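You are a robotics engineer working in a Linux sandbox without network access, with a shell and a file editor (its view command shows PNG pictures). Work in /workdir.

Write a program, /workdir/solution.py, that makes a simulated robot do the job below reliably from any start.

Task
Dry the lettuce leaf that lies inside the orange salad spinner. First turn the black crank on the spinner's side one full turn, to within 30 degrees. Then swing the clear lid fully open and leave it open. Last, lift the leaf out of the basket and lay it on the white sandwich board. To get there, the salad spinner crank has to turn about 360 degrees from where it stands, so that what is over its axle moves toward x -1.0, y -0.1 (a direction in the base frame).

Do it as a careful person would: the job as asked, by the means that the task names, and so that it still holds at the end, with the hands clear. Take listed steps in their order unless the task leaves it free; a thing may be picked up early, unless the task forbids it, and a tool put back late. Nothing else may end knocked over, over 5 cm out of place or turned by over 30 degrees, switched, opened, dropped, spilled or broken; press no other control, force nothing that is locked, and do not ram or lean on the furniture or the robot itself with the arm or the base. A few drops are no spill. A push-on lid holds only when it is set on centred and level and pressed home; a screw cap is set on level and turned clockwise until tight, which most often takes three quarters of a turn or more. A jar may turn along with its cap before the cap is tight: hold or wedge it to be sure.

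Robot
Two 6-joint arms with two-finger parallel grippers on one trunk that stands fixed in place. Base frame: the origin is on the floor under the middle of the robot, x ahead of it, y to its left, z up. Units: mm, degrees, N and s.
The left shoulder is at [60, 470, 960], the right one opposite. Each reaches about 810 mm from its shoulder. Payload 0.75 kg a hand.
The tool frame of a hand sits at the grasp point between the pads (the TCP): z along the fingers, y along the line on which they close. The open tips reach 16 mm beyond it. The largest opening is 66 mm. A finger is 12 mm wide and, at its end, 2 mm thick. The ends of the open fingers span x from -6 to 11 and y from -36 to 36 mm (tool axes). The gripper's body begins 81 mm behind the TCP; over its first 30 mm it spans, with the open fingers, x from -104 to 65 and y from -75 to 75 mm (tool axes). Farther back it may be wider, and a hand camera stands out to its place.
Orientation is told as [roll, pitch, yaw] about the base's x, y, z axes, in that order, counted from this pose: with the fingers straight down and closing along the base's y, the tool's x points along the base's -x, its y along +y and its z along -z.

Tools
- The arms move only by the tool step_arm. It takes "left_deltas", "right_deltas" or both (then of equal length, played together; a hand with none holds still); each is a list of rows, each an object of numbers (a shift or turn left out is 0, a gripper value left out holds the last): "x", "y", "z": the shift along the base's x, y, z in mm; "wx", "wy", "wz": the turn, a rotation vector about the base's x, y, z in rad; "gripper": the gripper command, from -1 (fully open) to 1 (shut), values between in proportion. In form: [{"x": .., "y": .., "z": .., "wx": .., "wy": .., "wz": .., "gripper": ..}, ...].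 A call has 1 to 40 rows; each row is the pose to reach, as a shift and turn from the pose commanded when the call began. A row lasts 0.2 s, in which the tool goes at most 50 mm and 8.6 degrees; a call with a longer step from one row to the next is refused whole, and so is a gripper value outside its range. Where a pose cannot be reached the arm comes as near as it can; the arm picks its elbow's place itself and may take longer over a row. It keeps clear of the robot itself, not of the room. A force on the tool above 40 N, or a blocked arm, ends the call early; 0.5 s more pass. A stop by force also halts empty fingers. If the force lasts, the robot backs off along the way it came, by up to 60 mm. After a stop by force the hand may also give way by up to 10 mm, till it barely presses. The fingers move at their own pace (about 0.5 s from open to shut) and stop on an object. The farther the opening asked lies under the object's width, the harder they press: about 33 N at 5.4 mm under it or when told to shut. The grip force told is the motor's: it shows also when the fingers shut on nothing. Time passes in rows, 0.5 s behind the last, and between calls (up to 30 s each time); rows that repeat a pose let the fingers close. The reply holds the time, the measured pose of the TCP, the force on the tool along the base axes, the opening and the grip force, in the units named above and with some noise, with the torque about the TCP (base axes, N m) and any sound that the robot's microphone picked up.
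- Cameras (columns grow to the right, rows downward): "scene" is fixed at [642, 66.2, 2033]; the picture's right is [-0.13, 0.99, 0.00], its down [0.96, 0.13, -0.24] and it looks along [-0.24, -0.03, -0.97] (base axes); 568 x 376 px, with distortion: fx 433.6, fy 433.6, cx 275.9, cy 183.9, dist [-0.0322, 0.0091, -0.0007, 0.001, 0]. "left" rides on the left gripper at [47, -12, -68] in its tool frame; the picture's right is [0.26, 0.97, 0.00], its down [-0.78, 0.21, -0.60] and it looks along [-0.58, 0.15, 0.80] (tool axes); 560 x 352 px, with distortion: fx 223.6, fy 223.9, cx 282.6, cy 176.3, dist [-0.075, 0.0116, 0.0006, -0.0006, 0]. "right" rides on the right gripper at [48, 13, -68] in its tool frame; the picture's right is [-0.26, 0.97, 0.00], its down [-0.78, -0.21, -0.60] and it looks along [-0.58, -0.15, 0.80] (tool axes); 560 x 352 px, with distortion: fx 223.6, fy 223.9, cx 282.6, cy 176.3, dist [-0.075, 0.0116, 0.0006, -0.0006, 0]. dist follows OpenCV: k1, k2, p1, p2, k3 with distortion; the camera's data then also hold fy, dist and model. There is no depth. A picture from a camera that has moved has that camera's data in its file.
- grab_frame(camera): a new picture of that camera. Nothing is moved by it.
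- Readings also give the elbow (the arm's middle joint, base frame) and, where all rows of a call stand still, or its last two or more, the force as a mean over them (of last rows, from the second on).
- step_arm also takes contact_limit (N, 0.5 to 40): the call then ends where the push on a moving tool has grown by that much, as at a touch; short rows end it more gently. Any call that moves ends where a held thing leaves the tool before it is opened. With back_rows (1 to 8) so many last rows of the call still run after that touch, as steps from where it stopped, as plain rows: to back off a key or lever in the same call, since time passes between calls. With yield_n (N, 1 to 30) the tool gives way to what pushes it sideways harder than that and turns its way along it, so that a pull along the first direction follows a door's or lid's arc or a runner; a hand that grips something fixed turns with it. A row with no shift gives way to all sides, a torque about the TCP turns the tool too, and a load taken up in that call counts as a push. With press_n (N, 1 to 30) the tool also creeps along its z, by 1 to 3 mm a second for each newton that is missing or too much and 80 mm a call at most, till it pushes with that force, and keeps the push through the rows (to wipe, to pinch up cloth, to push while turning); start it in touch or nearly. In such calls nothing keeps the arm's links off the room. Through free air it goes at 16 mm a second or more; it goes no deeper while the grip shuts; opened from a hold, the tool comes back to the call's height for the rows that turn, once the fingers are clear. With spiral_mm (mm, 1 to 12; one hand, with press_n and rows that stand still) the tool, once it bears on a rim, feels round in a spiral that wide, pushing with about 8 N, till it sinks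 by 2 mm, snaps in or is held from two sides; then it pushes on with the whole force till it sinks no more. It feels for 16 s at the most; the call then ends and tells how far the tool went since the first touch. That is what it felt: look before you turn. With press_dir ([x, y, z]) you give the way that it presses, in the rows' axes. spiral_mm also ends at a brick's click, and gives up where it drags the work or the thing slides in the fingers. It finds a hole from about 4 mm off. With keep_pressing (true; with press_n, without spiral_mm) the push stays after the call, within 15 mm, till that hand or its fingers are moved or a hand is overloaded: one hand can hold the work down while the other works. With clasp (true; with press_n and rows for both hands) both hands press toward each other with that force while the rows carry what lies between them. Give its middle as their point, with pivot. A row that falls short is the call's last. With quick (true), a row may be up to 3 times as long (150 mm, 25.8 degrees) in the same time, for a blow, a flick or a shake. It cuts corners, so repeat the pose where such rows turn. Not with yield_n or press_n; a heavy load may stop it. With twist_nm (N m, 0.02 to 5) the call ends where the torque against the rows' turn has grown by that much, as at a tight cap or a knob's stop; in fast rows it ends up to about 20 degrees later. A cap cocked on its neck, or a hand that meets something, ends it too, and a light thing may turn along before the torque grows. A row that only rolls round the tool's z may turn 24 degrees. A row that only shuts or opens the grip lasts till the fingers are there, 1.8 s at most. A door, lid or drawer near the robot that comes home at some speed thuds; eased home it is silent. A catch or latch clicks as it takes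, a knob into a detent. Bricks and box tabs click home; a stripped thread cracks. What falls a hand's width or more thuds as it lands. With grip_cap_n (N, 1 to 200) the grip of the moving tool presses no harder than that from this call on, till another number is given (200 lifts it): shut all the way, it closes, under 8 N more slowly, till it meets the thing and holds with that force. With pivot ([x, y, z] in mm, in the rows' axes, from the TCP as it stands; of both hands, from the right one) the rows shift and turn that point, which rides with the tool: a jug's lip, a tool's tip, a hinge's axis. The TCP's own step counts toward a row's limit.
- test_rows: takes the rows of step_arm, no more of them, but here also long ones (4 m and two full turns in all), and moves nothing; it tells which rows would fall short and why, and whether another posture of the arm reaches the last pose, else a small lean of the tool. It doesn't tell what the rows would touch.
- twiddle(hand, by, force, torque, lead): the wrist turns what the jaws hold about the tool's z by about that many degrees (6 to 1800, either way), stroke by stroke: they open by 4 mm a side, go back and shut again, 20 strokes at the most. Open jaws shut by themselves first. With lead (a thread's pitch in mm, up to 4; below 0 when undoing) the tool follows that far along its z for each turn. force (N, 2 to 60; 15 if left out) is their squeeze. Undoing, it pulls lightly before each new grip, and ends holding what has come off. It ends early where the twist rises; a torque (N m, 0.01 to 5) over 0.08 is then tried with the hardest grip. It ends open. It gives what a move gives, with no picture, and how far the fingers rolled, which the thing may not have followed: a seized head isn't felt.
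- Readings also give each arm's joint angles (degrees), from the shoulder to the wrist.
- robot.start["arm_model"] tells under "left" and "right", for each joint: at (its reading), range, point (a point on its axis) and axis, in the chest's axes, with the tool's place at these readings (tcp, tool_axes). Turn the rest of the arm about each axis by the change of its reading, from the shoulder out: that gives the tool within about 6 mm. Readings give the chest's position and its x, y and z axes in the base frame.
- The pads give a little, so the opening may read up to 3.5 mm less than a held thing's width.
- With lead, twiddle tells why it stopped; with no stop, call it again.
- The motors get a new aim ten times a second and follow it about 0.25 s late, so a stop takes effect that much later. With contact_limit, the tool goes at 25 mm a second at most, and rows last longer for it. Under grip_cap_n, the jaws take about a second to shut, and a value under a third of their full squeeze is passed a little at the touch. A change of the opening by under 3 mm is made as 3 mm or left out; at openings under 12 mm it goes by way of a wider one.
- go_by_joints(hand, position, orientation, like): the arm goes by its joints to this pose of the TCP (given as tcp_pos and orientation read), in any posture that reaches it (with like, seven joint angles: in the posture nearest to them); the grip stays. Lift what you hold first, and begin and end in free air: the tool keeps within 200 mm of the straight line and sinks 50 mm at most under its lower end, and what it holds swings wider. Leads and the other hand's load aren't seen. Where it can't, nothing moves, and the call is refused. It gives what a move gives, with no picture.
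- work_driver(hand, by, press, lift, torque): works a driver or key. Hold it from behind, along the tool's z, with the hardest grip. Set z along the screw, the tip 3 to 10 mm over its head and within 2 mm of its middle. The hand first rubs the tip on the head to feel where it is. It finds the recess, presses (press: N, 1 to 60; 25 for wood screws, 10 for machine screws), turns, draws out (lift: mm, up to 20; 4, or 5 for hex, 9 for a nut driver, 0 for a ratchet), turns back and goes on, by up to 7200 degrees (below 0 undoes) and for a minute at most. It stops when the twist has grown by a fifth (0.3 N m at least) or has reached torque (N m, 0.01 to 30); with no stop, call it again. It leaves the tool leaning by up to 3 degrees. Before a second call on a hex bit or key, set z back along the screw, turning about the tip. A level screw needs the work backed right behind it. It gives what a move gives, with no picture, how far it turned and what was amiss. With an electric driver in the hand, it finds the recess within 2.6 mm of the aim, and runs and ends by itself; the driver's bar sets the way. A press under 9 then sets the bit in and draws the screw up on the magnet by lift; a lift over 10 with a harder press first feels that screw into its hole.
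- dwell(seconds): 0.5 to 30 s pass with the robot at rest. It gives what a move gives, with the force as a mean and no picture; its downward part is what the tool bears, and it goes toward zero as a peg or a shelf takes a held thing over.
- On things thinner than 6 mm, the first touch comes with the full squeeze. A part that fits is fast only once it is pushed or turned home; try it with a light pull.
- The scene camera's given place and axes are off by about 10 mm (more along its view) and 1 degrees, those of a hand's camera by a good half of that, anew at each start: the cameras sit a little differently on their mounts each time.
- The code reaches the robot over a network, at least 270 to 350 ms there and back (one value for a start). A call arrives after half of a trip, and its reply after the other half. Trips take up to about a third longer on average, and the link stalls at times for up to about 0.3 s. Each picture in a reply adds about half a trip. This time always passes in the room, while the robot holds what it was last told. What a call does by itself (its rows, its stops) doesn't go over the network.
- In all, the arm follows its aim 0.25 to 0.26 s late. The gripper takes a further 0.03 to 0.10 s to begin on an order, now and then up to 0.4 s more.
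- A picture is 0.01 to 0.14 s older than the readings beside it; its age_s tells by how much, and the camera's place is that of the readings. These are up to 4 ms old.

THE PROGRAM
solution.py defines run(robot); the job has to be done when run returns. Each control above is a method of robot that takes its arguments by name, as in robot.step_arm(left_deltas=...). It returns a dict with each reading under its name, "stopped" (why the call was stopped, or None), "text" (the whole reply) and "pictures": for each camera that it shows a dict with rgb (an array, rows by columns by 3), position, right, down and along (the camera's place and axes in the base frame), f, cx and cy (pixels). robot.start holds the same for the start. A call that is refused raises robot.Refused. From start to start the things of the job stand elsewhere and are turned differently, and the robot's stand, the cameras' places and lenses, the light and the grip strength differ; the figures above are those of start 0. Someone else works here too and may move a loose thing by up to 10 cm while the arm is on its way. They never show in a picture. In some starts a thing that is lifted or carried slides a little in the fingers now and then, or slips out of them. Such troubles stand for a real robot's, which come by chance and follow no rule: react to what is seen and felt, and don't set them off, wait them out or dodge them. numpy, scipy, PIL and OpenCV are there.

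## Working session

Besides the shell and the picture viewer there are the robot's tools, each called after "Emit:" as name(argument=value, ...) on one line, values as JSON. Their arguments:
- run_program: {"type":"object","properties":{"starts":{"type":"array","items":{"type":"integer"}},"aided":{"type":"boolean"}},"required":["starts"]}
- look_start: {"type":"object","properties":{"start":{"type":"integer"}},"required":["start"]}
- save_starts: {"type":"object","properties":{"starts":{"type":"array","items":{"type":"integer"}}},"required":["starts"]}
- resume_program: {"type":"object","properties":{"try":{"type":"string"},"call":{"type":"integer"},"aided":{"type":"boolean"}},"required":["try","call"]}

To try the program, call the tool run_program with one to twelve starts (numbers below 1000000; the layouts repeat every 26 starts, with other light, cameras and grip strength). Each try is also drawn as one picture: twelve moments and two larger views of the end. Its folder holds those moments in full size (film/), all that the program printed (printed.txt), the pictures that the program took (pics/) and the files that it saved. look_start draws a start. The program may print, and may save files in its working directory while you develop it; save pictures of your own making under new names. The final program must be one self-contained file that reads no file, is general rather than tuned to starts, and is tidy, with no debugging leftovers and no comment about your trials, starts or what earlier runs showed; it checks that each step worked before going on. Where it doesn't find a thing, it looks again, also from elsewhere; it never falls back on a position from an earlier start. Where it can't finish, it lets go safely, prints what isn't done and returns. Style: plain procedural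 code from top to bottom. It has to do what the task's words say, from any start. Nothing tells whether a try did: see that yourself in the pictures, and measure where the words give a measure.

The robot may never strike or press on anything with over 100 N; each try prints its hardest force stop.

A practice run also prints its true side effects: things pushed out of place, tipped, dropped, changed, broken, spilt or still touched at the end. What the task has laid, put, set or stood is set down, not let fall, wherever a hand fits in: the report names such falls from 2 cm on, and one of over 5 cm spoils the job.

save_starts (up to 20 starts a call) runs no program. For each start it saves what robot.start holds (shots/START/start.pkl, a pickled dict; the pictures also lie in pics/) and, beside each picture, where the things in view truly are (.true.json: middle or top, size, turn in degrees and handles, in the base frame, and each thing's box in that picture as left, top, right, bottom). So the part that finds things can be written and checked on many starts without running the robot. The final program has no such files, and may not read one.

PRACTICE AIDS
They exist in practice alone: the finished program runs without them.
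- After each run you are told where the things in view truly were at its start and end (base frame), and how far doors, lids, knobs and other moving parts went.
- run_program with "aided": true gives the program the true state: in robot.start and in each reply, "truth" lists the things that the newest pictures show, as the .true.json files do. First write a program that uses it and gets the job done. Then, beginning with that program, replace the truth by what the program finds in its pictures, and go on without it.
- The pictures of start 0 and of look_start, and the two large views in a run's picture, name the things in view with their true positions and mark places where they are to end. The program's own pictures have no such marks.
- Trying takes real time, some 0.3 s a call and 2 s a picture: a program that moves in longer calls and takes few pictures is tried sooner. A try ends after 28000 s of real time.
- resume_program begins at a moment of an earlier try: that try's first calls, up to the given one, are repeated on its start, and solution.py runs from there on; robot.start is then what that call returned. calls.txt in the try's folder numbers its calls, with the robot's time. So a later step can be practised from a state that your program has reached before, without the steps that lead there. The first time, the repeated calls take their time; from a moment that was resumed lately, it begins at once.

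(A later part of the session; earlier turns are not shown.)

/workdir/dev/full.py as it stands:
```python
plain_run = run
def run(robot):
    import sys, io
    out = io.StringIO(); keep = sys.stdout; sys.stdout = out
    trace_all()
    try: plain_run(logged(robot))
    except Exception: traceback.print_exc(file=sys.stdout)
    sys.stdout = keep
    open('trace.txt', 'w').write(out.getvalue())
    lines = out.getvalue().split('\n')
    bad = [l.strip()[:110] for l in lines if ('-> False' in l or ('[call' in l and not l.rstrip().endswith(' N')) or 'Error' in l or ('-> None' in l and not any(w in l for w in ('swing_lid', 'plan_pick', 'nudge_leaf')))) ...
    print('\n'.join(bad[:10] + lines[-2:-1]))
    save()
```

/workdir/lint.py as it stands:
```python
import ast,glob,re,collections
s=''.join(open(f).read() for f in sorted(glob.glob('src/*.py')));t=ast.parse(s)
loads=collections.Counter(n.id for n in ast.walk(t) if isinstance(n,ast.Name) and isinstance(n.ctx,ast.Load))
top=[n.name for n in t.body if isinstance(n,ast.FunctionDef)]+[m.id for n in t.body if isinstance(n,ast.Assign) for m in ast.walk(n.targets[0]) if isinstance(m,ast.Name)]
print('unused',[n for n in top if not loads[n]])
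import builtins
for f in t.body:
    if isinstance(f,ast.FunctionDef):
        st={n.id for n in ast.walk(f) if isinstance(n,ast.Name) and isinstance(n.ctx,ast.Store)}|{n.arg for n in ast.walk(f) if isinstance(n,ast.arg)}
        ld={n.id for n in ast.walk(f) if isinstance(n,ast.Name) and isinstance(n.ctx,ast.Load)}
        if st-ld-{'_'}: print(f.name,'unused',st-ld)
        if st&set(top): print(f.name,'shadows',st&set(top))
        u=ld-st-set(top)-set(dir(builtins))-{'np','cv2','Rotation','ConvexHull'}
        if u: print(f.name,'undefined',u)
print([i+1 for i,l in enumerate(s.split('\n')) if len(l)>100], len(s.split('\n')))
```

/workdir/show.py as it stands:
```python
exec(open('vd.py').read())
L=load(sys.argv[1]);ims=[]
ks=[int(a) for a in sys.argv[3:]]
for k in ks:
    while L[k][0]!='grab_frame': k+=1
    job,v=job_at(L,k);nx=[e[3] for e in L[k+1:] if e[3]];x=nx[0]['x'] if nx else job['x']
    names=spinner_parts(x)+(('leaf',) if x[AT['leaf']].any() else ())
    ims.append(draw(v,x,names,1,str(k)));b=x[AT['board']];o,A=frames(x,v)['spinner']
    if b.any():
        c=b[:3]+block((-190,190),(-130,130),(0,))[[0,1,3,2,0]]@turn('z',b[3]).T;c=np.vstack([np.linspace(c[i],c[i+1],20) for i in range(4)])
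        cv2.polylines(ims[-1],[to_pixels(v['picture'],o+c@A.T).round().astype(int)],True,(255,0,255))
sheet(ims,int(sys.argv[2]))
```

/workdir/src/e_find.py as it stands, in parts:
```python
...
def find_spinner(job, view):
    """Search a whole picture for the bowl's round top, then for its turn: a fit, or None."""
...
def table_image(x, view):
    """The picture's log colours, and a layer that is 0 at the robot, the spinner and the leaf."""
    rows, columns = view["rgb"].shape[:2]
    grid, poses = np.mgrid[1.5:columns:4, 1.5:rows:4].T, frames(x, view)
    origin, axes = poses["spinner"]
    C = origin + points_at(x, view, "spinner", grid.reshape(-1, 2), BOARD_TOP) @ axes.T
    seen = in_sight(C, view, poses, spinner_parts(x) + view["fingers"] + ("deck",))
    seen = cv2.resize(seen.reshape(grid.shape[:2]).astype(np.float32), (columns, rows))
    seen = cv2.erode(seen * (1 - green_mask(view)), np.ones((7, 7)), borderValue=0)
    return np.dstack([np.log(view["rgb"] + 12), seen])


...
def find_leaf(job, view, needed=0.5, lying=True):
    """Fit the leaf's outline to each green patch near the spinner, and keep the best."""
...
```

```bash
cd /workdir && grep "find_board\|find_leaf" runs/040_start169/trace.txt | cut -c1-90; python3 show.py 040_start169 2 118 123 125 128
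```

```text
  #85 t180 find_board() -> False  [0. 0. 0. 0.] [0.2s]
  #88 t184 find_board() -> False  [0. 0. 0. 0.] [0.3s]
  #90 t188 find_board() -> False  [0. 0. 0. 0.] [0.6s]
  #92 t192 find_board() -> True  [ -15. -325.   11.    0.] [0.8s]
  #92 t192 find_leaf(right,0.7) -> False  cr 359.5 lid 99.4 | dsp [-7.2 -5.7 -0.9 -0.7] tr
  #92 t192 find_leaf(right,0.7) -> True  cr 359.5 lid 99.4 leaf [  0.9 -54.9  30.  -89.5] 
   #99 t211 find_leaf(right) -> True  cr 359.6 lid 99.4 leaf [  0.4 -56.   30.1 -89.7] | d
   #101 t214 find_leaf(right) -> True  cr 359.6 lid 99.4 leaf [  0.7 -55.5  30.  -89.5] | 
   #104 t218 find_leaf(right) -> True  cr 359.6 lid 99.4 leaf [  0.3 -55.3  30.  -89.5] | 
  #112 t240 find_board() -> False  [ -15. -325.   11.    0.] [0.2s]
  #118 t253 find_board() -> False  [ -15. -325.   11.    0.] [0.2s]
  #121 t257 find_board() -> False  [ -15. -325.   11.    0.] [0.3s]
  #123 t260 find_board() -> False  [ -15. -325.   11.    0.] [0.6s]
  #125 t264 find_board() -> False  [ -15. -325.   11.    0.] [0.7s]
  #128 t268 find_board() -> False  [ -15. -325.   11.    0.] [0.9s]
  #131 t273 find_board() -> False  [ -15. -325.   11.    0.] [1.1s]
  #131 t273 find_board(0.4) -> True  [ -15. -325.   11.    0.] [1.1s]
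  #131 t273 find_leaf(right,0.5,True) -> True  cr 359.9 lid 99.4 leaf [ -75.6 -349.    18.
```

View /workdir/m.png

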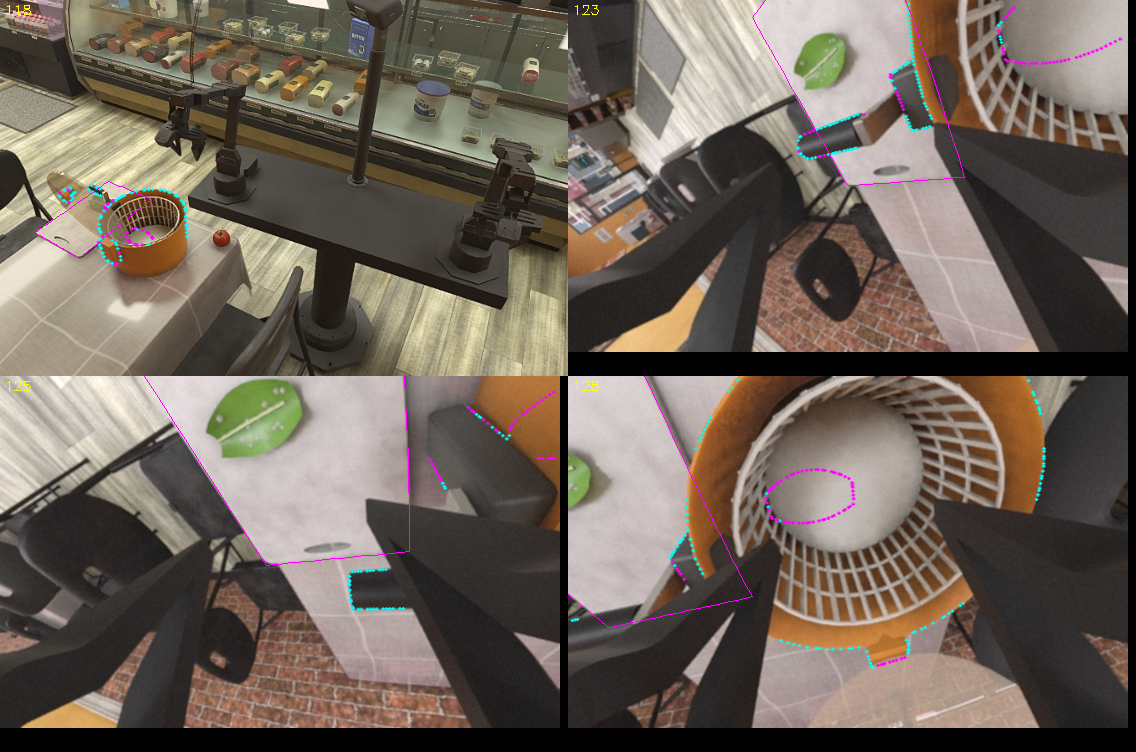

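```bash
cd /workdir && sed -i 's/view\["fingers"\] + ("deck",))/view["fingers"] + ("disc", "deck"))/' src/e_find.py && python3 lint.py && python3 - <<'EOF'
s=open('dev/full.py').read()
s=s.replace("    print('\\n'.join(bad[:10] + lines[-2:-1]))","    bad = [l[:70] for l in bad if not any(w in l for w in ('overlook', 'find_board', 'find_leaf(scene', 'find_spinner(scene'))]\n    print('\\n'.join(bad[:7] + lines[-2:-1]))")
open('dev/full.py','w').write(s)
EOF
cat src/*.py dev/log.py dev/full.py > solution.py
```

```text
unused ['run']
[] 1651
```

Emit:
run_program(starts=[201,202,203,204,205,206,207,208,209,210,211,212])

```text
start 201: the program ran to its end; ended at 298 s after 138 calls; force stops 0; side effects: none; picture: runs/041_start201/film.png
truly, at the start (base frame, mm): salad spinner crank middle [490.0, -27.0, 929.0], turned to -0.0 degrees (shut 0.0, open 360.0); salad spinner lid middle [464.0, 180.0, 921.0], turned to -0.0 degrees (shut 0.0, open 100.0); lettuce leaf middle [473.0, 126.0, 771.0], turned 6.0 degrees; board top [482.0, -145.0, 752.0], turned 6.0 degrees; tomato middle [285.0, 372.0, 766.0], turned 6.0 degrees
truly, at the end (base frame, mm): salad spinner crank middle [488.0, -28.0, 929.0], turned to 360.2 degrees (shut 0.0, open 360.0); salad spinner lid middle [650.0, 199.0, 1085.0], turned to 99.5 degrees (shut 0.0, open 100.0); lettuce leaf middle [449.0, -175.0, 759.0], turned 23.0 degrees; board top [482.0, -145.0, 752.0], turned 6.0 degrees; tomato middle [285.0, 372.0, 766.0], turned 6.0 degrees
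truly, parts that move: salad spinner crank turns from 0 (shut) to 360 (open) degrees: -0 at the start, -0 to 360.3 on the way, 360.2 at the end; salad spinner lid turns from 0 (shut) to 100 (open) degrees: -0 at the start, -0 to 99.5 on the way, 99.5 at the end; salad spinner basket turns from 0 (shut) to 360 (open) degrees: -0 at the start, -0 to 1801.4 on the way, 1801 at the end
Done.

start 202: the program ran to its end; ended at 238 s after 108 calls; force stops 0; side effects: none; picture: runs/041_start202/film.png
truly, at the start (base frame, mm): salad spinner crank middle [486.0, -30.0, 942.0], turned to -0.0 degrees (shut 0.0, open 360.0); salad spinner lid middle [463.0, 178.0, 934.0], turned to -0.0 degrees (shut 0.0, open 100.0); lettuce leaf middle [471.0, 124.0, 784.0], turned 5.0 degrees; board top [477.0, -147.0, 765.0], turned 5.0 degrees; tomato middle [286.0, 372.0, 779.0], turned 5.0 degrees
truly, at the end (base frame, mm): salad spinner crank middle [484.0, -30.0, 942.0], turned to 360.0 degrees (shut 0.0, open 360.0); salad spinner lid middle [646.0, 194.0, 1099.0], turned to 98.5 degrees (shut 0.0, open 100.0); lettuce leaf middle [393.0, -115.0, 772.0], turned 39.0 degrees; board top [477.0, -147.0, 765.0], turned 5.0 degrees; tomato middle [286.0, 372.0, 779.0], turned 5.0 degrees
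truly, parts that move: salad spinner crank turns from 0 (shut) to 360 (open) degrees: -0 at the start, -0 to 360 on the way, 360 at the end; salad spinner lid turns from 0 (shut) to 100 (open) degrees: -0 at the start, -0 to 98.5 on the way, 98.5 at the end; salad spinner basket turns from 0 (shut) to 360 (open) degrees: -0 at the start, -0.1 to 1799.8 on the way, 1799.8 at the end
Done.

start 203: the program ran to its end; ended at 316 s after 149 calls; force stops 0; side effects: none; picture: runs/041_start203/film.png
truly, at the start (base frame, mm): salad spinner crank middle [492.0, -52.0, 942.0], turned to -0.0 degrees (shut 0.0, open 360.0); salad spinner lid middle [484.0, 157.0, 933.0], turned to -0.0 degrees (shut 0.0, open 100.0); lettuce leaf middle [489.0, 102.0, 784.0], turned 1.0 degrees; board top [475.0, -168.0, 765.0], turned 1.0 degrees; tomato middle [323.0, 363.0, 779.0], turned 1.0 degrees
truly, at the end (base frame, mm): salad spinner crank middle [492.0, -53.0, 942.0], turned to 358.4 degrees (shut 0.0, open 360.0); salad spinner lid middle [671.0, 158.0, 1098.0], turned to 99.5 degrees (shut 0.0, open 100.0); lettuce leaf middle [474.0, -202.0, 772.0], turned -4.0 degrees; board top [475.0, -168.0, 765.0], turned 1.0 degrees; tomato middle [323.0, 363.0, 779.0], turned 1.0 degrees
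truly, parts that move: salad spinner crank turns from 0 (shut) to 360 (open) degrees: -0 at the start, -0.5 to 358.4 on the way, 358.4 at the end; salad spinner lid turns from 0 (shut) to 100 (open) degrees: -0 at the start, -0 to 99.5 on the way, 99.5 at the end; salad spinner basket turns from 0 (shut) to 360 (open) degrees: -0 at the start, -2.3 to 1792.1 on the way, 1792.1 at the end
#121 t266 track(right) -> None  cr 358.0 lid 98.9 leaf [-127.9 -276.3 
Done.

start 204: the program ran to its end; ended at 241 s after 114 calls; force stops 0; side effects: none; picture: runs/041_start204/film.png
truly, at the start (base frame, mm): salad spinner crank middle [469.0, -5.0, 930.0], turned to -0.0 degrees (shut 0.0, open 360.0); salad spinner lid middle [447.0, 203.0, 922.0], turned to -0.0 degrees (shut 0.0, open 100.0); lettuce leaf middle [455.0, 149.0, 772.0], turned 5.0 degrees; board top [459.0, -122.0, 753.0], turned 5.0 degrees; tomato middle [272.0, 398.0, 767.0], turned 5.0 degrees
truly, at the end (base frame, mm): salad spinner crank middle [469.0, -5.0, 930.0], turned to 359.6 degrees (shut 0.0, open 360.0); salad spinner lid middle [632.0, 219.0, 1087.0], turned to 99.0 degrees (shut 0.0, open 100.0); lettuce leaf middle [383.0, -101.0, 760.0], turned 36.0 degrees; board top [459.0, -122.0, 753.0], turned 5.0 degrees; tomato middle [272.0, 398.0, 767.0], turned 5.0 degrees
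truly, parts that move: salad spinner crank turns from 0 (shut) to 360 (open) degrees: -0 at the start, -0 to 359.6 on the way, 359.6 at the end; salad spinner lid turns from 0 (shut) to 100 (open) degrees: -0 at the start, -0 to 99 on the way, 99 at the end; salad spinner basket turns from 0 (shut) to 360 (open) degrees: -0 at the start, -0 to 1798.2 on the way, 1798.1 at the end
Done.

start 205: the program ran to its end; ended at 302 s after 133 calls; force stops 0; side effects: none; picture: runs/041_start205/film.png
truly, at the start (base frame, mm): salad spinner crank middle [480.0, 146.0, 944.0], turned to -0.0 degrees (shut 0.0, open 360.0); salad spinner lid middle [464.0, 355.0, 936.0], turned to -0.0 degrees (shut 0.0, open 100.0); lettuce leaf middle [471.0, 300.0, 786.0], turned 3.0 degrees; board top [467.0, 29.0, 767.0], turned 3.0 degrees; tomato middle [295.0, 555.0, 781.0], turned 3.0 degrees; salad spinner basket middle [467.0, 355.0, 812.0], turned to -0.0 degrees (shut 0.0, open 360.0); salad spinner middle [481.0, 343.0, 850.0], turned -87.0 degrees
truly, at the end (base frame, mm): salad spinner crank middle [479.0, 146.0, 944.0], turned to 360.7 degrees (shut 0.0, open 360.0); salad spinner lid middle [648.0, 365.0, 1101.0], turned to 98.5 degrees (shut 0.0, open 100.0); lettuce leaf middle [393.0, 7.0, 774.0], turned -3.0 degrees; board top [467.0, 29.0, 767.0], turned 3.0 degrees; tomato middle [295.0, 555.0, 781.0], turned 3.0 degrees; salad spinner basket middle [467.0, 355.0, 812.0], turned to 1803.6 degrees (shut 0.0, open 360.0); salad spinner middle [480.0, 343.0, 850.0], turned -87.0 degrees
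truly, parts that move: salad spinner crank turns from 0 (shut) to 360 (open) degrees: -0 at the start, -0.1 to 360.9 on the way, 360.7 at the end; salad spinner lid turns from 0 (shut) to 100 (open) degrees: -0 at the start, -0 to 98.5 on the way, 98.5 at the end; salad spinner basket turns from 0 (shut) to 360 (open) degrees: -0 at the start, -0.3 to 1804.4 on the way, 1803.6 at the end
#114 t262 track(left) -> None  cr 361.6 lid 98.4 leaf [-111.9 -363.1  
Done.

start 206: the program ran to its end; ended at 242 s after 112 calls; force stops 0; side effects: none; picture: runs/041_start206/film.png
truly, at the start (base frame, mm): salad spinner crank middle [523.0, 57.0, 945.0], turned to -0.0 degrees (shut 0.0, open 360.0); salad spinner lid middle [526.0, 265.0, 936.0], turned to -0.0 degrees (shut 0.0, open 100.0); lettuce leaf middle [528.0, 211.0, 787.0], turned -2.0 degrees; board top [499.0, -59.0, 768.0], turned -2.0 degrees; tomato middle [376.0, 480.0, 782.0], turned -2.0 degrees
truly, at the end (base frame, mm): salad spinner crank middle [522.0, 55.0, 945.0], turned to 357.6 degrees (shut 0.0, open 360.0); salad spinner lid middle [712.0, 255.0, 1101.0], turned to 98.9 degrees (shut 0.0, open 100.0); lettuce leaf middle [433.0, -45.0, 775.0], turned 32.0 degrees; board top [499.0, -59.0, 768.0], turned -2.0 degrees; tomato middle [376.0, 480.0, 782.0], turned -2.0 degrees
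truly, parts that move: salad spinner crank turns from 0 (shut) to 360 (open) degrees: -0 at the start, -0.5 to 358 on the way, 357.6 at the end; salad spinner lid turns from 0 (shut) to 100 (open) degrees: -0 at the start, -0 to 98.9 on the way, 98.9 at the end; salad spinner basket turns from 0 (shut) to 360 (open) degrees: -0 at the start, -2.7 to 1790 on the way, 1788.2 at the end
Done.

start 207: the program ran to its end; ended at 238 s after 109 calls; force stops 0; side effects: none; picture: runs/041_start207/film.png
truly, at the start (base frame, mm): salad spinner crank middle [502.0, -21.0, 938.0], turned to -0.0 degrees (shut 0.0, open 360.0); salad spinner lid middle [503.0, 188.0, 930.0], turned to -0.0 degrees (shut 0.0, open 100.0); lettuce leaf middle [505.0, 133.0, 780.0], turned -1.0 degrees; board top [480.0, -137.0, 761.0], turned -1.0 degrees; tomato middle [350.0, 400.0, 775.0], turned -1.0 degrees
truly, at the end (base frame, mm): salad spinner crank middle [501.0, -22.0, 938.0], turned to 359.4 degrees (shut 0.0, open 360.0); salad spinner lid middle [690.0, 183.0, 1095.0], turned to 99.6 degrees (shut 0.0, open 100.0); lettuce leaf middle [397.0, -102.0, 768.0], turned 15.0 degrees; board top [480.0, -137.0, 761.0], turned -1.0 degrees; tomato middle [350.0, 400.0, 775.0], turned -1.0 degrees
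truly, parts that move: salad spinner crank turns from 0 (shut) to 360 (open) degrees: -0 at the start, -0.1 to 359.5 on the way, 359.4 at the end; salad spinner lid turns from 0 (shut) to 100 (open) degrees: -0 at the start, -0 to 99.6 on the way, 99.6 at the end; salad spinner basket turns from 0 (shut) to 360 (open) degrees: -0 at the start, -0.3 to 1797.7 on the way, 1797.1 at the end
Done.

start 208: the program ran to its end; ended at 308 s after 131 calls; force stops 0; side effects: none; picture: runs/041_start208/film.png
truly, at the start (base frame, mm): salad spinner crank middle [491.0, -107.0, 935.0], turned to -0.0 degrees (shut 0.0, open 360.0); salad spinner lid middle [466.0, 101.0, 927.0], turned to -0.0 degrees (shut 0.0, open 100.0); lettuce leaf middle [475.0, 46.0, 777.0], turned 6.0 degrees; board top [523.0, -229.0, 758.0], turned 7.0 degrees; tomato middle [289.0, 294.0, 772.0], turned 6.0 degrees
truly, at the end (base frame, mm): salad spinner crank middle [492.0, -108.0, 935.0], turned to 359.3 degrees (shut 0.0, open 360.0); salad spinner lid middle [653.0, 120.0, 1092.0], turned to 100.0 degrees (shut 0.0, open 100.0); lettuce leaf middle [512.0, -261.0, 765.0], turned 55.0 degrees; board top [523.0, -229.0, 758.0], turned 7.0 degrees; tomato middle [289.0, 294.0, 772.0], turned 6.0 degrees
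truly, parts that move: salad spinner crank turns from 0 (shut) to 360 (open) degrees: -0 at the start, -0 to 359.3 on the way, 359.3 at the end; salad spinner lid turns from 0 (shut) to 100 (open) degrees: -0 at the start, -0 to 100 on the way, 100 at the end; salad spinner basket turns from 0 (shut) to 360 (open) degrees: -0 at the start, -0 to 1796.3 on the way, 1796.3 at the end
Done.

start 209: the program ran to its end; ended at 252 s after 109 calls; force stops 0; side effects: none; picture: runs/041_start209/film.png
truly, at the start (base frame, mm): salad spinner crank middle [493.0, -16.0, 932.0], turned to -0.0 degrees (shut 0.0, open 360.0); salad spinner lid middle [503.0, 192.0, 924.0], turned to -0.0 degrees (shut 0.0, open 100.0); lettuce leaf middle [503.0, 138.0, 774.0], turned -4.0 degrees; board top [477.0, -135.0, 755.0], turned -4.0 degrees; tomato middle [361.0, 413.0, 769.0], turned -4.0 degrees
truly, at the end (base frame, mm): salad spinner crank middle [492.0, -17.0, 932.0], turned to 359.6 degrees (shut 0.0, open 360.0); salad spinner lid middle [690.0, 179.0, 1088.0], turned to 99.5 degrees (shut 0.0, open 100.0); lettuce leaf middle [393.0, -102.0, 762.0], turned 27.0 degrees; board top [477.0, -135.0, 755.0], turned -4.0 degrees; tomato middle [361.0, 413.0, 769.0], turned -4.0 degrees
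truly, parts that move: salad spinner crank turns from 0 (shut) to 360 (open) degrees: -0 at the start, -0 to 359.7 on the way, 359.6 at the end; salad spinner lid turns from 0 (shut) to 100 (open) degrees: -0 at the start, -0 to 99.5 on the way, 99.5 at the end; salad spinner basket turns from 0 (shut) to 360 (open) degrees: -0 at the start, -0 to 1798.3 on the way, 1797.9 at the end
Done.

start 210: the program ran to its end; ended at 263 s after 118 calls; force stops 0; side effects: none; picture: runs/041_start210/film.png
truly, at the start (base frame, mm): salad spinner crank middle [453.0, -509.0, 947.0], turned to -0.0 degrees (shut 0.0, open 360.0); salad spinner lid middle [459.0, -300.0, 939.0], turned to -0.0 degrees (shut 0.0, open 100.0); lettuce leaf middle [460.0, -355.0, 789.0], turned -3.0 degrees; board top [448.0, -621.0, 770.0], turned 177.0 degrees; salad spinner middle [474.0, -313.0, 853.0], turned -93.0 degrees; salad spinner basket middle [462.0, -300.0, 815.0], turned to -0.0 degrees (shut 0.0, open 360.0); sandwich board middle [448.0, -621.0, 765.0], turned 177.0 degrees
truly, at the end (base frame, mm): salad spinner crank middle [452.0, -509.0, 947.0], turned to 359.2 degrees (shut 0.0, open 360.0); salad spinner lid middle [644.0, -309.0, 1104.0], turned to 99.0 degrees (shut 0.0, open 100.0); lettuce leaf middle [478.0, -604.0, 777.0], turned -63.0 degrees; board top [448.0, -621.0, 770.0], turned 177.0 degrees; salad spinner middle [474.0, -313.0, 853.0], turned -93.0 degrees; salad spinner basket middle [462.0, -300.0, 815.0], turned to 1796.0 degrees (shut 0.0, open 360.0); sandwich board middle [448.0, -621.0, 765.0], turned 177.0 degrees
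truly, parts that move: salad spinner crank turns from 0 (shut) to 360 (open) degrees: -0 at the start, -0 to 359.2 on the way, 359.2 at the end; salad spinner lid turns from 0 (shut) to 100 (open) degrees: -0 at the start, -0 to 99 on the way, 99 at the end; salad spinner basket turns from 0 (shut) to 360 (open) degrees: -0 at the start, -0 to 1796.2 on the way, 1796 at the end
Done.

start 211: the program ran to its end; ended at 238 s after 107 calls; force stops 0; side effects: none; picture: runs/041_start211/film.png
truly, at the start (base frame, mm): salad spinner crank middle [530.0, 13.0, 936.0], turned to -0.0 degrees (shut 0.0, open 360.0); salad spinner lid middle [521.0, 222.0, 928.0], turned to -0.0 degrees (shut 0.0, open 100.0); lettuce leaf middle [526.0, 167.0, 778.0], turned 2.0 degrees; board top [529.0, -117.0, 759.0], turned -180.0 degrees; tomato middle [358.0, 427.0, 773.0], turned 2.0 degrees
truly, at the end (base frame, mm): salad spinner crank middle [530.0, 12.0, 936.0], turned to 359.2 degrees (shut 0.0, open 360.0); salad spinner lid middle [709.0, 226.0, 1092.0], turned to 100.0 degrees (shut 0.0, open 100.0); lettuce leaf middle [442.0, -75.0, 766.0], turned 36.0 degrees; board top [529.0, -117.0, 759.0], turned -180.0 degrees; tomato middle [358.0, 427.0, 773.0], turned 2.0 degrees
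truly, parts that move: salad spinner crank turns from 0 (shut) to 360 (open) degrees: -0 at the start, -0 to 359.2 on the way, 359.2 at the end; salad spinner lid turns from 0 (shut) to 100 (open) degrees: -0 at the start, -0 to 100 on the way, 100 at the end; salad spinner basket turns from 0 (shut) to 360 (open) degrees: -0 at the start, -0 to 1796 on the way, 1796 at the end
Done.

start 212: the program ran to its end; ended at 267 s after 116 calls; force stops 0; side effects: none; picture: runs/041_start212/film.png
truly, at the start (base frame, mm): salad spinner crank middle [472.0, 10.0, 935.0], turned to -0.0 degrees (shut 0.0, open 360.0); salad spinner lid middle [483.0, 219.0, 927.0], turned to -0.0 degrees (shut 0.0, open 100.0); lettuce leaf middle [483.0, 164.0, 777.0], turned -4.0 degrees; board top [534.0, -107.0, 758.0], turned 176.0 degrees; tomato middle [342.0, 440.0, 772.0], turned -4.0 degrees
truly, at the end (base frame, mm): salad spinner crank middle [473.0, 10.0, 935.0], turned to 357.6 degrees (shut 0.0, open 360.0); salad spinner lid middle [668.0, 205.0, 1092.0], turned to 99.0 degrees (shut 0.0, open 100.0); lettuce leaf middle [446.0, -114.0, 765.0], turned 58.0 degrees; board top [534.0, -107.0, 758.0], turned 176.0 degrees; tomato middle [342.0, 440.0, 772.0], turned -4.0 degrees
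truly, parts that move: salad spinner crank turns from 0 (shut) to 360 (open) degrees: -0 at the start, -0.3 to 357.7 on the way, 357.6 at the end; salad spinner lid turns from 0 (shut) to 100 (open) degrees: -0 at the start, -0 to 99 on the way, 99 at the end; salad spinner basket turns from 0 (shut) to 360 (open) degrees: -0 at the start, -1.7 to 1788.3 on the way, 1787.9 at the end
Done.
```

```bash
cd /workdir && ls && wc -l src/*.py && cat src/*.py > solution.py && python3 lint.py && cat src/a_head.py src/b_clear.py src/c_move.py
```

```text
b1.py
b2.py
b3.py
b4.py
b5.py
b6.py
b7.py
bf.pkl
boards.pkl
c1.py
cam.py
carve.py
chk.py
dev
f1.py
f2.py
fr.py
fr2.py
fr3.py
hull.npy
l1.py
l2.py
l3.py
leafD.pkl
leafviews.pkl
leafviews2.pkl
lidreach.py
lidsim.py
lidsim2.py
lint.py
m.png
m0.png
m1.png
m2.png
mont.py
newboard.py
p1.py
p2.py
p3.py
p4.py
p5.py
p6.py
p7.py
pics
runs
s1.py
s2.py
s3.py
shots
show.py
solution.py
src
src_v1
src_v2
stands.pkl
stands.py
start0
t1.py
tab.py
tr.sh
txt.py
v1.py
v10.py
v11.py
v12.py
v13.py
v14.py
v15.py
v2.py
v3.py
v4.py
v5.py
v6.py
v7.py
v8.py
v9.py
vd.py
  182 src/a_head.py
   79 src/b_clear.py
  161 src/c_move.py
  289 src/d_see.py
  344 src/e_find.py
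   91 src/f_crank.py
  150 src/g_lid.py
  320 src/h_leaf.py
   34 src/i_run.py
 1650 total
unused ['run']
[] 1651
"""Crank the salad spinner once, swing its lid open and lay the lettuce leaf on the board.

Lengths are mm and angles degrees. The spinner's own frame has its origin under the middle of
the bowl, x toward the lid's hinge, y away from the crank and z up. Outlines of the spinner,
the leaf, the board and the fingers are fitted to the pictures, and a Kalman filter keeps
their places together with the errors of the cameras and of the arms' readings.
"""
import cv2
import numpy as np
from scipy.spatial import ConvexHull
from scipy.spatial.transform import Rotation

HANDS = ("left", "right")
SHOULDER = {"left": np.array([60.0, 470, 960]), "right": np.array([60.0, -470, 960])}
UPPER_ARM, FOREARM, HAND_LENGTH = np.array([60.0, 0, 300]), 300.0, 199.8
JOINT_LOW = np.array([-120.0, -70, 36, -166, 14, -168])
JOINT_HIGH = np.array([120.0, 67, 164, 166, 121, 168])
DOWN = np.diag([-1.0, 1, -1])
OPEN = 66.0
GENTLE, FIRM = 6.5, 10.0

TABLE_HEIGHT = 750.0
BOWL_RADIUS, BOWL_TOP, LID_TOP = 151.0, 175.0, 184.0
BASKET_RADIUS, BASKET_FLOOR = 113.0, 23.0
HINGE = np.array([160.0, 0, 183])
KNOB_X, LID_OPEN = -100.0, 100.0
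AXLE = np.array([0.0, -180, 133])
CRANK_RADIUS = 65.0
BOARD_HALF, BOARD_TOP = np.array([190.0, 130]), 11.0
BESIDE_CRANK = np.array([20.0, -350, BOARD_TOP])
LEAF_HALF = np.array([50.0, 30, 7])

# What the filter estimates, and how far each number may be off before any picture.
SPREAD = {
    "spinner": [1, 1, 20, 1],
    "crank": [10],
    "lid": [0.1],
    "leaf": [1, 1, 1, 1],
    "roll of the leaf": [0.1],
    "board": [1, 1, 0.5, 1],
    "scene": [7, 7, 20, 0.8, 0.8, 0.8],
    **{hand + " joints": [1.1, 0.5, 0.5, 2.8, 1.8, 2.4] for hand in HANDS},
    **{hand + " base": [5, 3, 3] for hand in HANDS},
    **{hand + " play": [1.2, 1.2, 1.2, 0.35, 0.35, 0.35] for hand in HANDS},
    **{hand + " mount": [3.5, 3.5, 11, 0.45, 0.45, 0.45] for hand in HANDS},
}
ENDS = np.cumsum([len(spread) for spread in SPREAD.values()])
AT = {name: slice(end - len(SPREAD[name]), end) for name, end in zip(SPREAD, ENDS)}


# ---------------------------------------------------------------- geometry and kinematics

def turn(axis, degrees):
    """Rotation matrices about the x, y or z axis."""
    angle = np.radians(np.asarray(degrees, float))
    k = "xyz".index(axis)
    i, j = (k + 1) % 3, (k + 2) % 3
    R = np.zeros(angle.shape + (3, 3))
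    R[..., k, k] = 1
    R[..., i, i] = R[..., j, j] = np.cos(angle)
    R[..., j, i] = np.sin(angle)
    R[..., i, j] = -np.sin(angle)
    return R


def from_vector(degrees):
    return Rotation.from_rotvec(degrees, degrees=True).as_matrix()


def to_vector(R):
    return Rotation.from_matrix(R).as_rotvec(degrees=True)


def flip(R):
    return np.swapaxes(R, -1, -2)


def apply(R, v):
    return (R @ np.asarray(v, float)[..., None])[..., 0]


def length(v):
    return np.linalg.norm(v, axis=-1)


def unit(v):
    return v / np.maximum(length(v), 1e-9)[..., None]


def arm_chain(hand, q):
    """Elbow, wrist, TCP and tool axes at the joint angles q."""
    upper = turn("z", q[..., 0]) @ turn("y", q[..., 1])
    fore = upper @ turn("y", q[..., 2])
    R = fore @ turn("z", q[..., 3]) @ turn("y", q[..., 4]) @ turn("z", q[..., 5])
    elbow = SHOULDER[hand] + upper @ UPPER_ARM
    wrist = elbow + FOREARM * fore[..., 2]
    return elbow, wrist, wrist + HAND_LENGTH * R[..., 2], R


def arm_joints(hand, p, R):
    """Joint angles for a tool pose; beyond reach the elbow's angle runs out of its range."""
    wrist = p - HAND_LENGTH * R[..., 2] - SHOULDER[hand]
    out = np.hypot(wrist[..., 0], wrist[..., 1])
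    span, upper = np.maximum(length(wrist), 1), length(UPPER_ARM)
    crook = np.arctan2(UPPER_ARM[0], UPPER_ARM[2])
    rise = np.arccos(np.clip((upper**2 + span**2 - FOREARM**2) / (2 * upper * span), -1, 1))
    bend = np.arccos(np.clip((span**2 - upper**2 - FOREARM**2) / (2 * upper * FOREARM), -1, 1))
    q1 = np.degrees(np.arctan2(wrist[..., 1], wrist[..., 0]))
    q2 = np.degrees(np.arctan2(out, wrist[..., 2]) - rise - crook)
    q3 = np.degrees(bend + crook) - np.maximum(span - upper - FOREARM, 0)
    M = flip(turn("z", q1) @ turn("y", q2 + q3)) @ R
    q4 = np.degrees(np.arctan2(M[..., 1, 2], M[..., 0, 2]))
    q5 = np.degrees(np.arccos(np.clip(M[..., 2, 2], -1, 1)))
    q6 = np.degrees(np.arctan2(M[..., 2, 1], -M[..., 2, 0]))
    return np.stack([q1, q2, q3, q4, q5, q6], -1)


def joint_room(q):
    return np.minimum(q - JOINT_LOW, JOINT_HIGH - q).min(-1)


def tool_pose(x, hand, q):
    """Where the tool truly is, by the estimate x, when its joints read q."""
    p, R = arm_chain(hand, q + x[AT[hand + " joints"]])[2:]
    play = x[AT[hand + " play"]]
    return p + x[AT[hand + " base"]] + play[:3], R @ from_vector(play[3:])


def joints_for(job, hand, p, R):
    """The joint readings at which the tool truly stands at a pose in the spinner's frame."""
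    x = job["x"]
    origin, axes = pose_of(x)
    play = x[AT[hand + " play"]]
    place = origin + apply(axes, p) - x[AT[hand + " base"]] - play[:3]
    return arm_joints(hand, place, axes @ R @ from_vector(-play[3:])) - x[AT[hand + " joints"]]


def pose_at(job, hand, q):
    """The tool's pose in the spinner's frame when its joints read q."""
    origin, axes = pose_of(job["x"])
    p, R = tool_pose(job["x"], hand, q)
    return (p - origin) @ axes, axes.T @ R


def pose_of(x, thing="spinner"):
    place = x[AT[thing]]
    return place[:3], turn("z", place[3])


def between(start, end, step=20.0, swing=4.0):
    """Poses along the straight way from one pose to another, without the first."""
    (p0, R0), (p1, R1) = start, end
    w = to_vector(R1 @ R0.T)
    count = int(np.ceil(max(length(p1 - p0) / step, length(w) / swing, 1)))
    part = np.arange(1, count + 1)[:, None] / count
    return p0 + part * (p1 - p0), from_vector(part * w) @ R0


def aimed(heading, pitch, roll):
    """Tool axes that point along a heading, tipped down by pitch; at roll 0 they close level."""
    return turn("z", heading) @ turn("y", 90 + np.asarray(pitch)) @ turn("z", roll)


def fingertip(finger, opening):
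    """The tip of the finger on the tool's +y (1) or -y (-1) side, in the tool's frame."""
    return np.multiply.outer(opening, [0, finger / 2, 0]) + [3.6, finger, 16]


def with_lid(angle, p):
    return HINGE + apply(turn("y", angle), p - HINGE)


def rings(*levels, x=0.0):
    """Points on level circles, each given as (radius, z)."""
    angles = np.linspace(0, 2 * np.pi, 36, endpoint=False)
    return np.array([(x + r * np.cos(a), r * np.sin(a), z) for r, z in levels for a in angles])


def block(xs, ys, zs):
    return np.array([(x, y, z) for x in xs for y in ys for z in zs], float)


# ---------------------------------------------------------------- clearance

# A finger's cross-sections: tool z, its span in x, and its span outward from the pad.
FINGER_SECTIONS = [(16, -1, 9, 0, 2), (8, -4, 10, 0, 5), (0, -7, 12, 1, 9), (-10, -10, 14, 1, 13),
                   (-22, -15, 17, 2, 18), (-35, -21, 22, 3, 23), (-50, -26, 29, 5, 27),
                   (-66, -24, 24, 4, 28)]
# Balls (x, y, z, radius) that cover the rail, both cameras, the motor and the wrist.
HAND_BALLS = np.array(
    [(x, y, -88, 12) for x in (-11, 11) for y in (-65, -44, -22, 0, 22, 44, 65)]
    + [(50, y, -80, 15) for y in (-13, 13)] + [(28, 0, -86, 13)]
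    + [(x, y, z, 16) for x, z in ((-102, -108), (-80, -118)) for y in (-10, 10)]
    + [(-50, 0, -124, 20), (-14, 0, -115, 32), (0, 0, -150, 30), (0, 0, -175, 32)], float)


def arm_balls(job, hand, q, opening=OPEN):
    """Centres in the base frame, and radii, of balls that cover the arm, the hand and its load.

    The fingers and the load are points of radius 0.
    """
    fingers = [(x, side * (opening / 2 + y), z) for z, x0, x1, y0, y1 in FINGER_SECTIONS
               for x in (x0, x1) for y in (y0, y1) for side in (-1, 1)]
    points = np.vstack([fingers, job["load"][hand]])
    elbow, wrist = arm_chain(hand, q + job["x"][AT[hand + " joints"]])[:2]
    p, R = tool_pose(job["x"], hand, q)
    part = np.linspace(0, 1, 8)[:, None]
    centres = np.concatenate([p[..., None, :] + np.vstack([points, HAND_BALLS[:, :3]]) @ flip(R),
                              wrist[..., None, :] + part * (elbow - wrist)[..., None, :]], -2)
    return centres, np.r_[np.zeros(len(points)), HAND_BALLS[:, 3], np.full(len(part), 38.0)]


def box_gap(*outside):
    """Signed distance to a box, from how far a point is outside it along each axis."""
    outside = np.array(outside)
    return np.sqrt((np.maximum(outside, 0) ** 2).sum(0)) + np.minimum(outside.max(0), 0)


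def beyond(value, low, high):
    return np.maximum(low - value, value - high)


def gaps(P, crank, lid):
    """Distances from points in the spinner's frame to the table and to the spinner's parts."""
    x, y, z = np.moveaxis(P, -1, 0)
    cx, cy, cz = np.moveaxis((P - AXLE) @ turn("y", -crank), -1, 0)
    lx, ly, lz = np.moveaxis((P - HINGE) @ turn("y", lid) + HINGE, -1, 0)
    out = np.hypot(x, y)
    return {
        "table": z - BOARD_TOP,
        "things on the table": box_gap(z - 55, -100 - y, BOWL_RADIUS - out),
        "bowl": box_gap(beyond(out, BASKET_RADIUS, BOWL_RADIUS), z - BOWL_TOP),
        "floor": box_gap(out - BOWL_RADIUS, z - BASKET_FLOOR),
        "hinge": box_gap(beyond(x, 145, 175), abs(y) - 25, z - 188),
        "gearbox": box_gap(abs(x) - 24, beyond(y, -173, -142), z - 161),
        "arm": box_gap(abs(cx) - 8, beyond(cy, -8, 2), beyond(cz, -10, 77)),
        "handle": box_gap(np.hypot(cx, cz - CRANK_RADIUS) - 12, beyond(cy, -77, -7)),
        "lid": box_gap(np.hypot(lx, ly) - BOWL_RADIUS, beyond(lz, BOWL_TOP, LID_TOP)),
        "knob": box_gap(np.hypot(lx - KNOB_X, ly) - 18, beyond(lz, LID_TOP, 218)),
    }


def clearance(job, hand, q, ignore=(), crank=None, lid=None, opening=OPEN):
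    """The least distance of the arm and hand from everything else, for each row of q.

    Only the fingers may come near the parts named in ignore.
    """
    x = job["x"]
    crank = x[AT["crank"]][0] if crank is None else crank
    lid = x[AT["lid"]][0] if lid is None else lid
    P, radius = arm_balls(job, hand, q, opening)
    origin, axes = pose_of(x)
    from_shoulder = P - SHOULDER[hand]
    own_base = box_gap(length(from_shoulder[..., :2]) - 75, from_shoulder[..., 2] - 60)
    own_deck = box_gap(P[..., 0] - 175, abs(P[..., 1]) - 590, P[..., 2] - 845)
    least = np.minimum(own_base, own_deck)
    for name, gap in gaps((P - origin) @ axes, crank, lid).items():
        least = np.minimum(least, np.where(radius > 0, gap, np.inf) if name in ignore else gap)
    return (least - radius).min(-1)


# ---------------------------------------------------------------- moving

def read_joints(job, hand):
    reply = job["reply"]
    R = Rotation.from_euler("xyz", reply[hand + "_orientation"], degrees=True).as_matrix()
    return arm_joints(hand, np.array(reply[hand + "_tcp_pos"], float), R @ DOWN)


def read_pose(job, hand):
    return pose_at(job, hand, read_joints(job, hand))


def dead_band(q):
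    """How far each joint sags from its command, and how far friction lets it trail."""
    upper, fore = np.sin(np.radians([q[1] + 11.3, q[1] + q[2]]))
    tool = arm_chain("left", np.r_[0, q[1:]])[3][0, 2]
    shoulder_load = 0.6 * upper + 0.3 * fore + 0.1 * tool
    elbow_load = 0.75 * fore + 0.25 * tool
    return (np.array([0, 2 * shoulder_load, 0.7 * elbow_load, 0, 0, 0]),
            np.array([0.15, 0.5 + abs(shoulder_load), 0.45, 0.15, 0.3, 0.15]))


def send(job, hand, commands, opening):
    """Command joint angles row by row, as tool poses. False if the arm stopped on the way."""
    poses, last = [], job["command"][hand]
    for q, width in zip(commands, np.broadcast_to(opening, len(commands))):
        pose = arm_chain(hand, q)[2:]
        poses += [(p, R, width) for p, R in zip(*between(last, pose, 48, 8.3))]
        last = pose
    for first in range(0, len(poses), 40):
        p0, R0 = job["command"][hand]
        rows = []
        for p, R, width in poses[first:first + 40]:
            numbers = np.r_[p - p0, np.radians(to_vector(R @ R0.T))].tolist()
            rows.append(dict(zip(("x", "y", "z", "wx", "wy", "wz"), numbers)))
            if width is not None:
                rows[-1]["gripper"] = float(1 - 2 * width / OPEN)
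        try:
            reply = job["reply"] = job["robot"].step_arm(**{hand + "_deltas": rows})
        except job["robot"].Refused:
            return False
        if reply["stopped"] or "out of reach" in reply["text"]:
            job["command"][hand] = arm_chain(hand, read_joints(job, hand))[2:]
            return False
        job["command"][hand] = (p, R)
    return True


def follow(job, hand, path, opening=None):
    """Lead the joints along a path, commanding each ahead by its sag and friction."""
    at = read_joints(job, hand)
    sag, friction = dead_band(at)
    lead = np.clip((arm_joints(hand, *job["command"][hand]) - at + sag) / friction, -1, 1)
    commands = []
    for q in path:
        lead = np.clip(lead + (q - at) / 0.06, -1, 1)
        sag, friction = dead_band(q)
        commands.append(q - sag + lead * friction)
        at = q
    return send(job, hand, commands, opening)


def joint_path(corners):
    pace = np.array([3.5, 3.5, 4.5, 7, 7, 8])
    legs = [np.linspace(a, b, int((abs(b - a) / pace).max()) + 2)[1:]
            for a, b in zip(corners, corners[1:])]
    return np.vstack(legs)


def is_clear(job, hand, path, wanted):
    """Whether a joint path keeps wanted mm from everything, or less where its ends are nearer."""
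    gap, places = clearance(job, hand, path), arm_chain(hand, path)[2]
    away = length(places[:, None] - places[[0, -1]])
    return (gap >= np.minimum(wanted, (gap[[0, -1]] - 2 + 0.25 * away).min(1))).all()


def plan_way(job, hand, goal):
    """A short joint path to goal that keeps clear of everything, or None."""
    start = read_joints(job, hand)
    random = np.random.default_rng(0)
    scatter = np.array([12, 18, 22, 25, 25, 25])
    routes = [np.array([start, goal])]
    for k in range(400):
        part = np.sort(random.uniform(0, 1, (1 + k % 2, 1)), 0)
        aside = scatter * random.normal(size=(len(part), 6)) * random.uniform(0.3, 1.2)
        stops = np.clip(start + part * (goal - start) + aside, JOINT_LOW + 8, JOINT_HIGH - 4)
        routes.append(np.vstack([start, stops, goal]))
    routes.sort(key=lambda route: length(np.diff(route, axis=0) / scatter).sum())
    for wanted in (30, 12):
        for route in routes:
            if is_clear(job, hand, np.vstack([start, joint_path(route)]), wanted):
                return joint_path(route)
    return None


def trim_command(job, hand, goal):
    """In free air, count what lies between the joints and their goal as an error of the command."""
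    error = np.clip(read_joints(job, hand) - goal, -3, 3)
    job["command"][hand] = arm_chain(hand, arm_joints(hand, *job["command"][hand]) + error)[2:]


def settle(job, hand, goal):
    for _ in range(2):
        if length(arm_chain(hand, read_joints(job, hand))[2] - arm_chain(hand, goal)[2]) > 3:
            trim_command(job, hand, goal)
            follow(job, hand, [goal])


def travel(job, hand, goal):
    """Go to joint angles by a clear way; after a stop, plan again from there."""
    for _ in range(3):
        path = plan_way(job, hand, goal)
        if path is None:
            return False
        if follow(job, hand, path):
            settle(job, hand, goal)
            return True
    return False


def glide(job, hand, p, R, step=12.0):
    """Go straight to a pose in the spinner's frame, by step mm a row."""
    path = joints_for(job, hand, *between(read_pose(job, hand), (p, R), step))
    return joint_room(path).min() > -6 and follow(job, hand, path)


def glide_freely(job, hand, p, R, step=12.0):
    """Glide through free air, and learn from where the hand comes to rest."""
    if not glide(job, hand, p, R, step):
        return False
    trim_command(job, hand, joints_for(job, hand, p, R))
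    return True


def set_grip(job, hand, opening, force=GENTLE):
    """Work the fingers with the arm at rest, and return the opening they came to."""
    rows = [{"gripper": 1 - 2 * opening / OPEN}]
    job["reply"] = job["robot"].step_arm(**{hand + "_deltas": rows}, grip_cap_n=force)
    return job["reply"][hand + "_opening"]


def release(job, hand):
    """Open the fingers fully. They skip small changes, so from nearly open they close first."""
    missing = OPEN - job["reply"][hand + "_opening"]
    if 0.9 < missing < 4:
        set_grip(job, hand, OPEN - 8)
    if missing > 0.9:
        set_grip(job, hand, OPEN)
    job["load"][hand] = np.zeros((0, 3))


def park(job, hand):
    home = job["home"][hand]
    return abs(read_joints(job, hand) - home).max() < 5 or travel(job, hand, home)


def ease(q):
    """How far the joints are from their limits and the elbow from being stretched."""
    return np.minimum(joint_room(q), q[..., 2] - 48)
```

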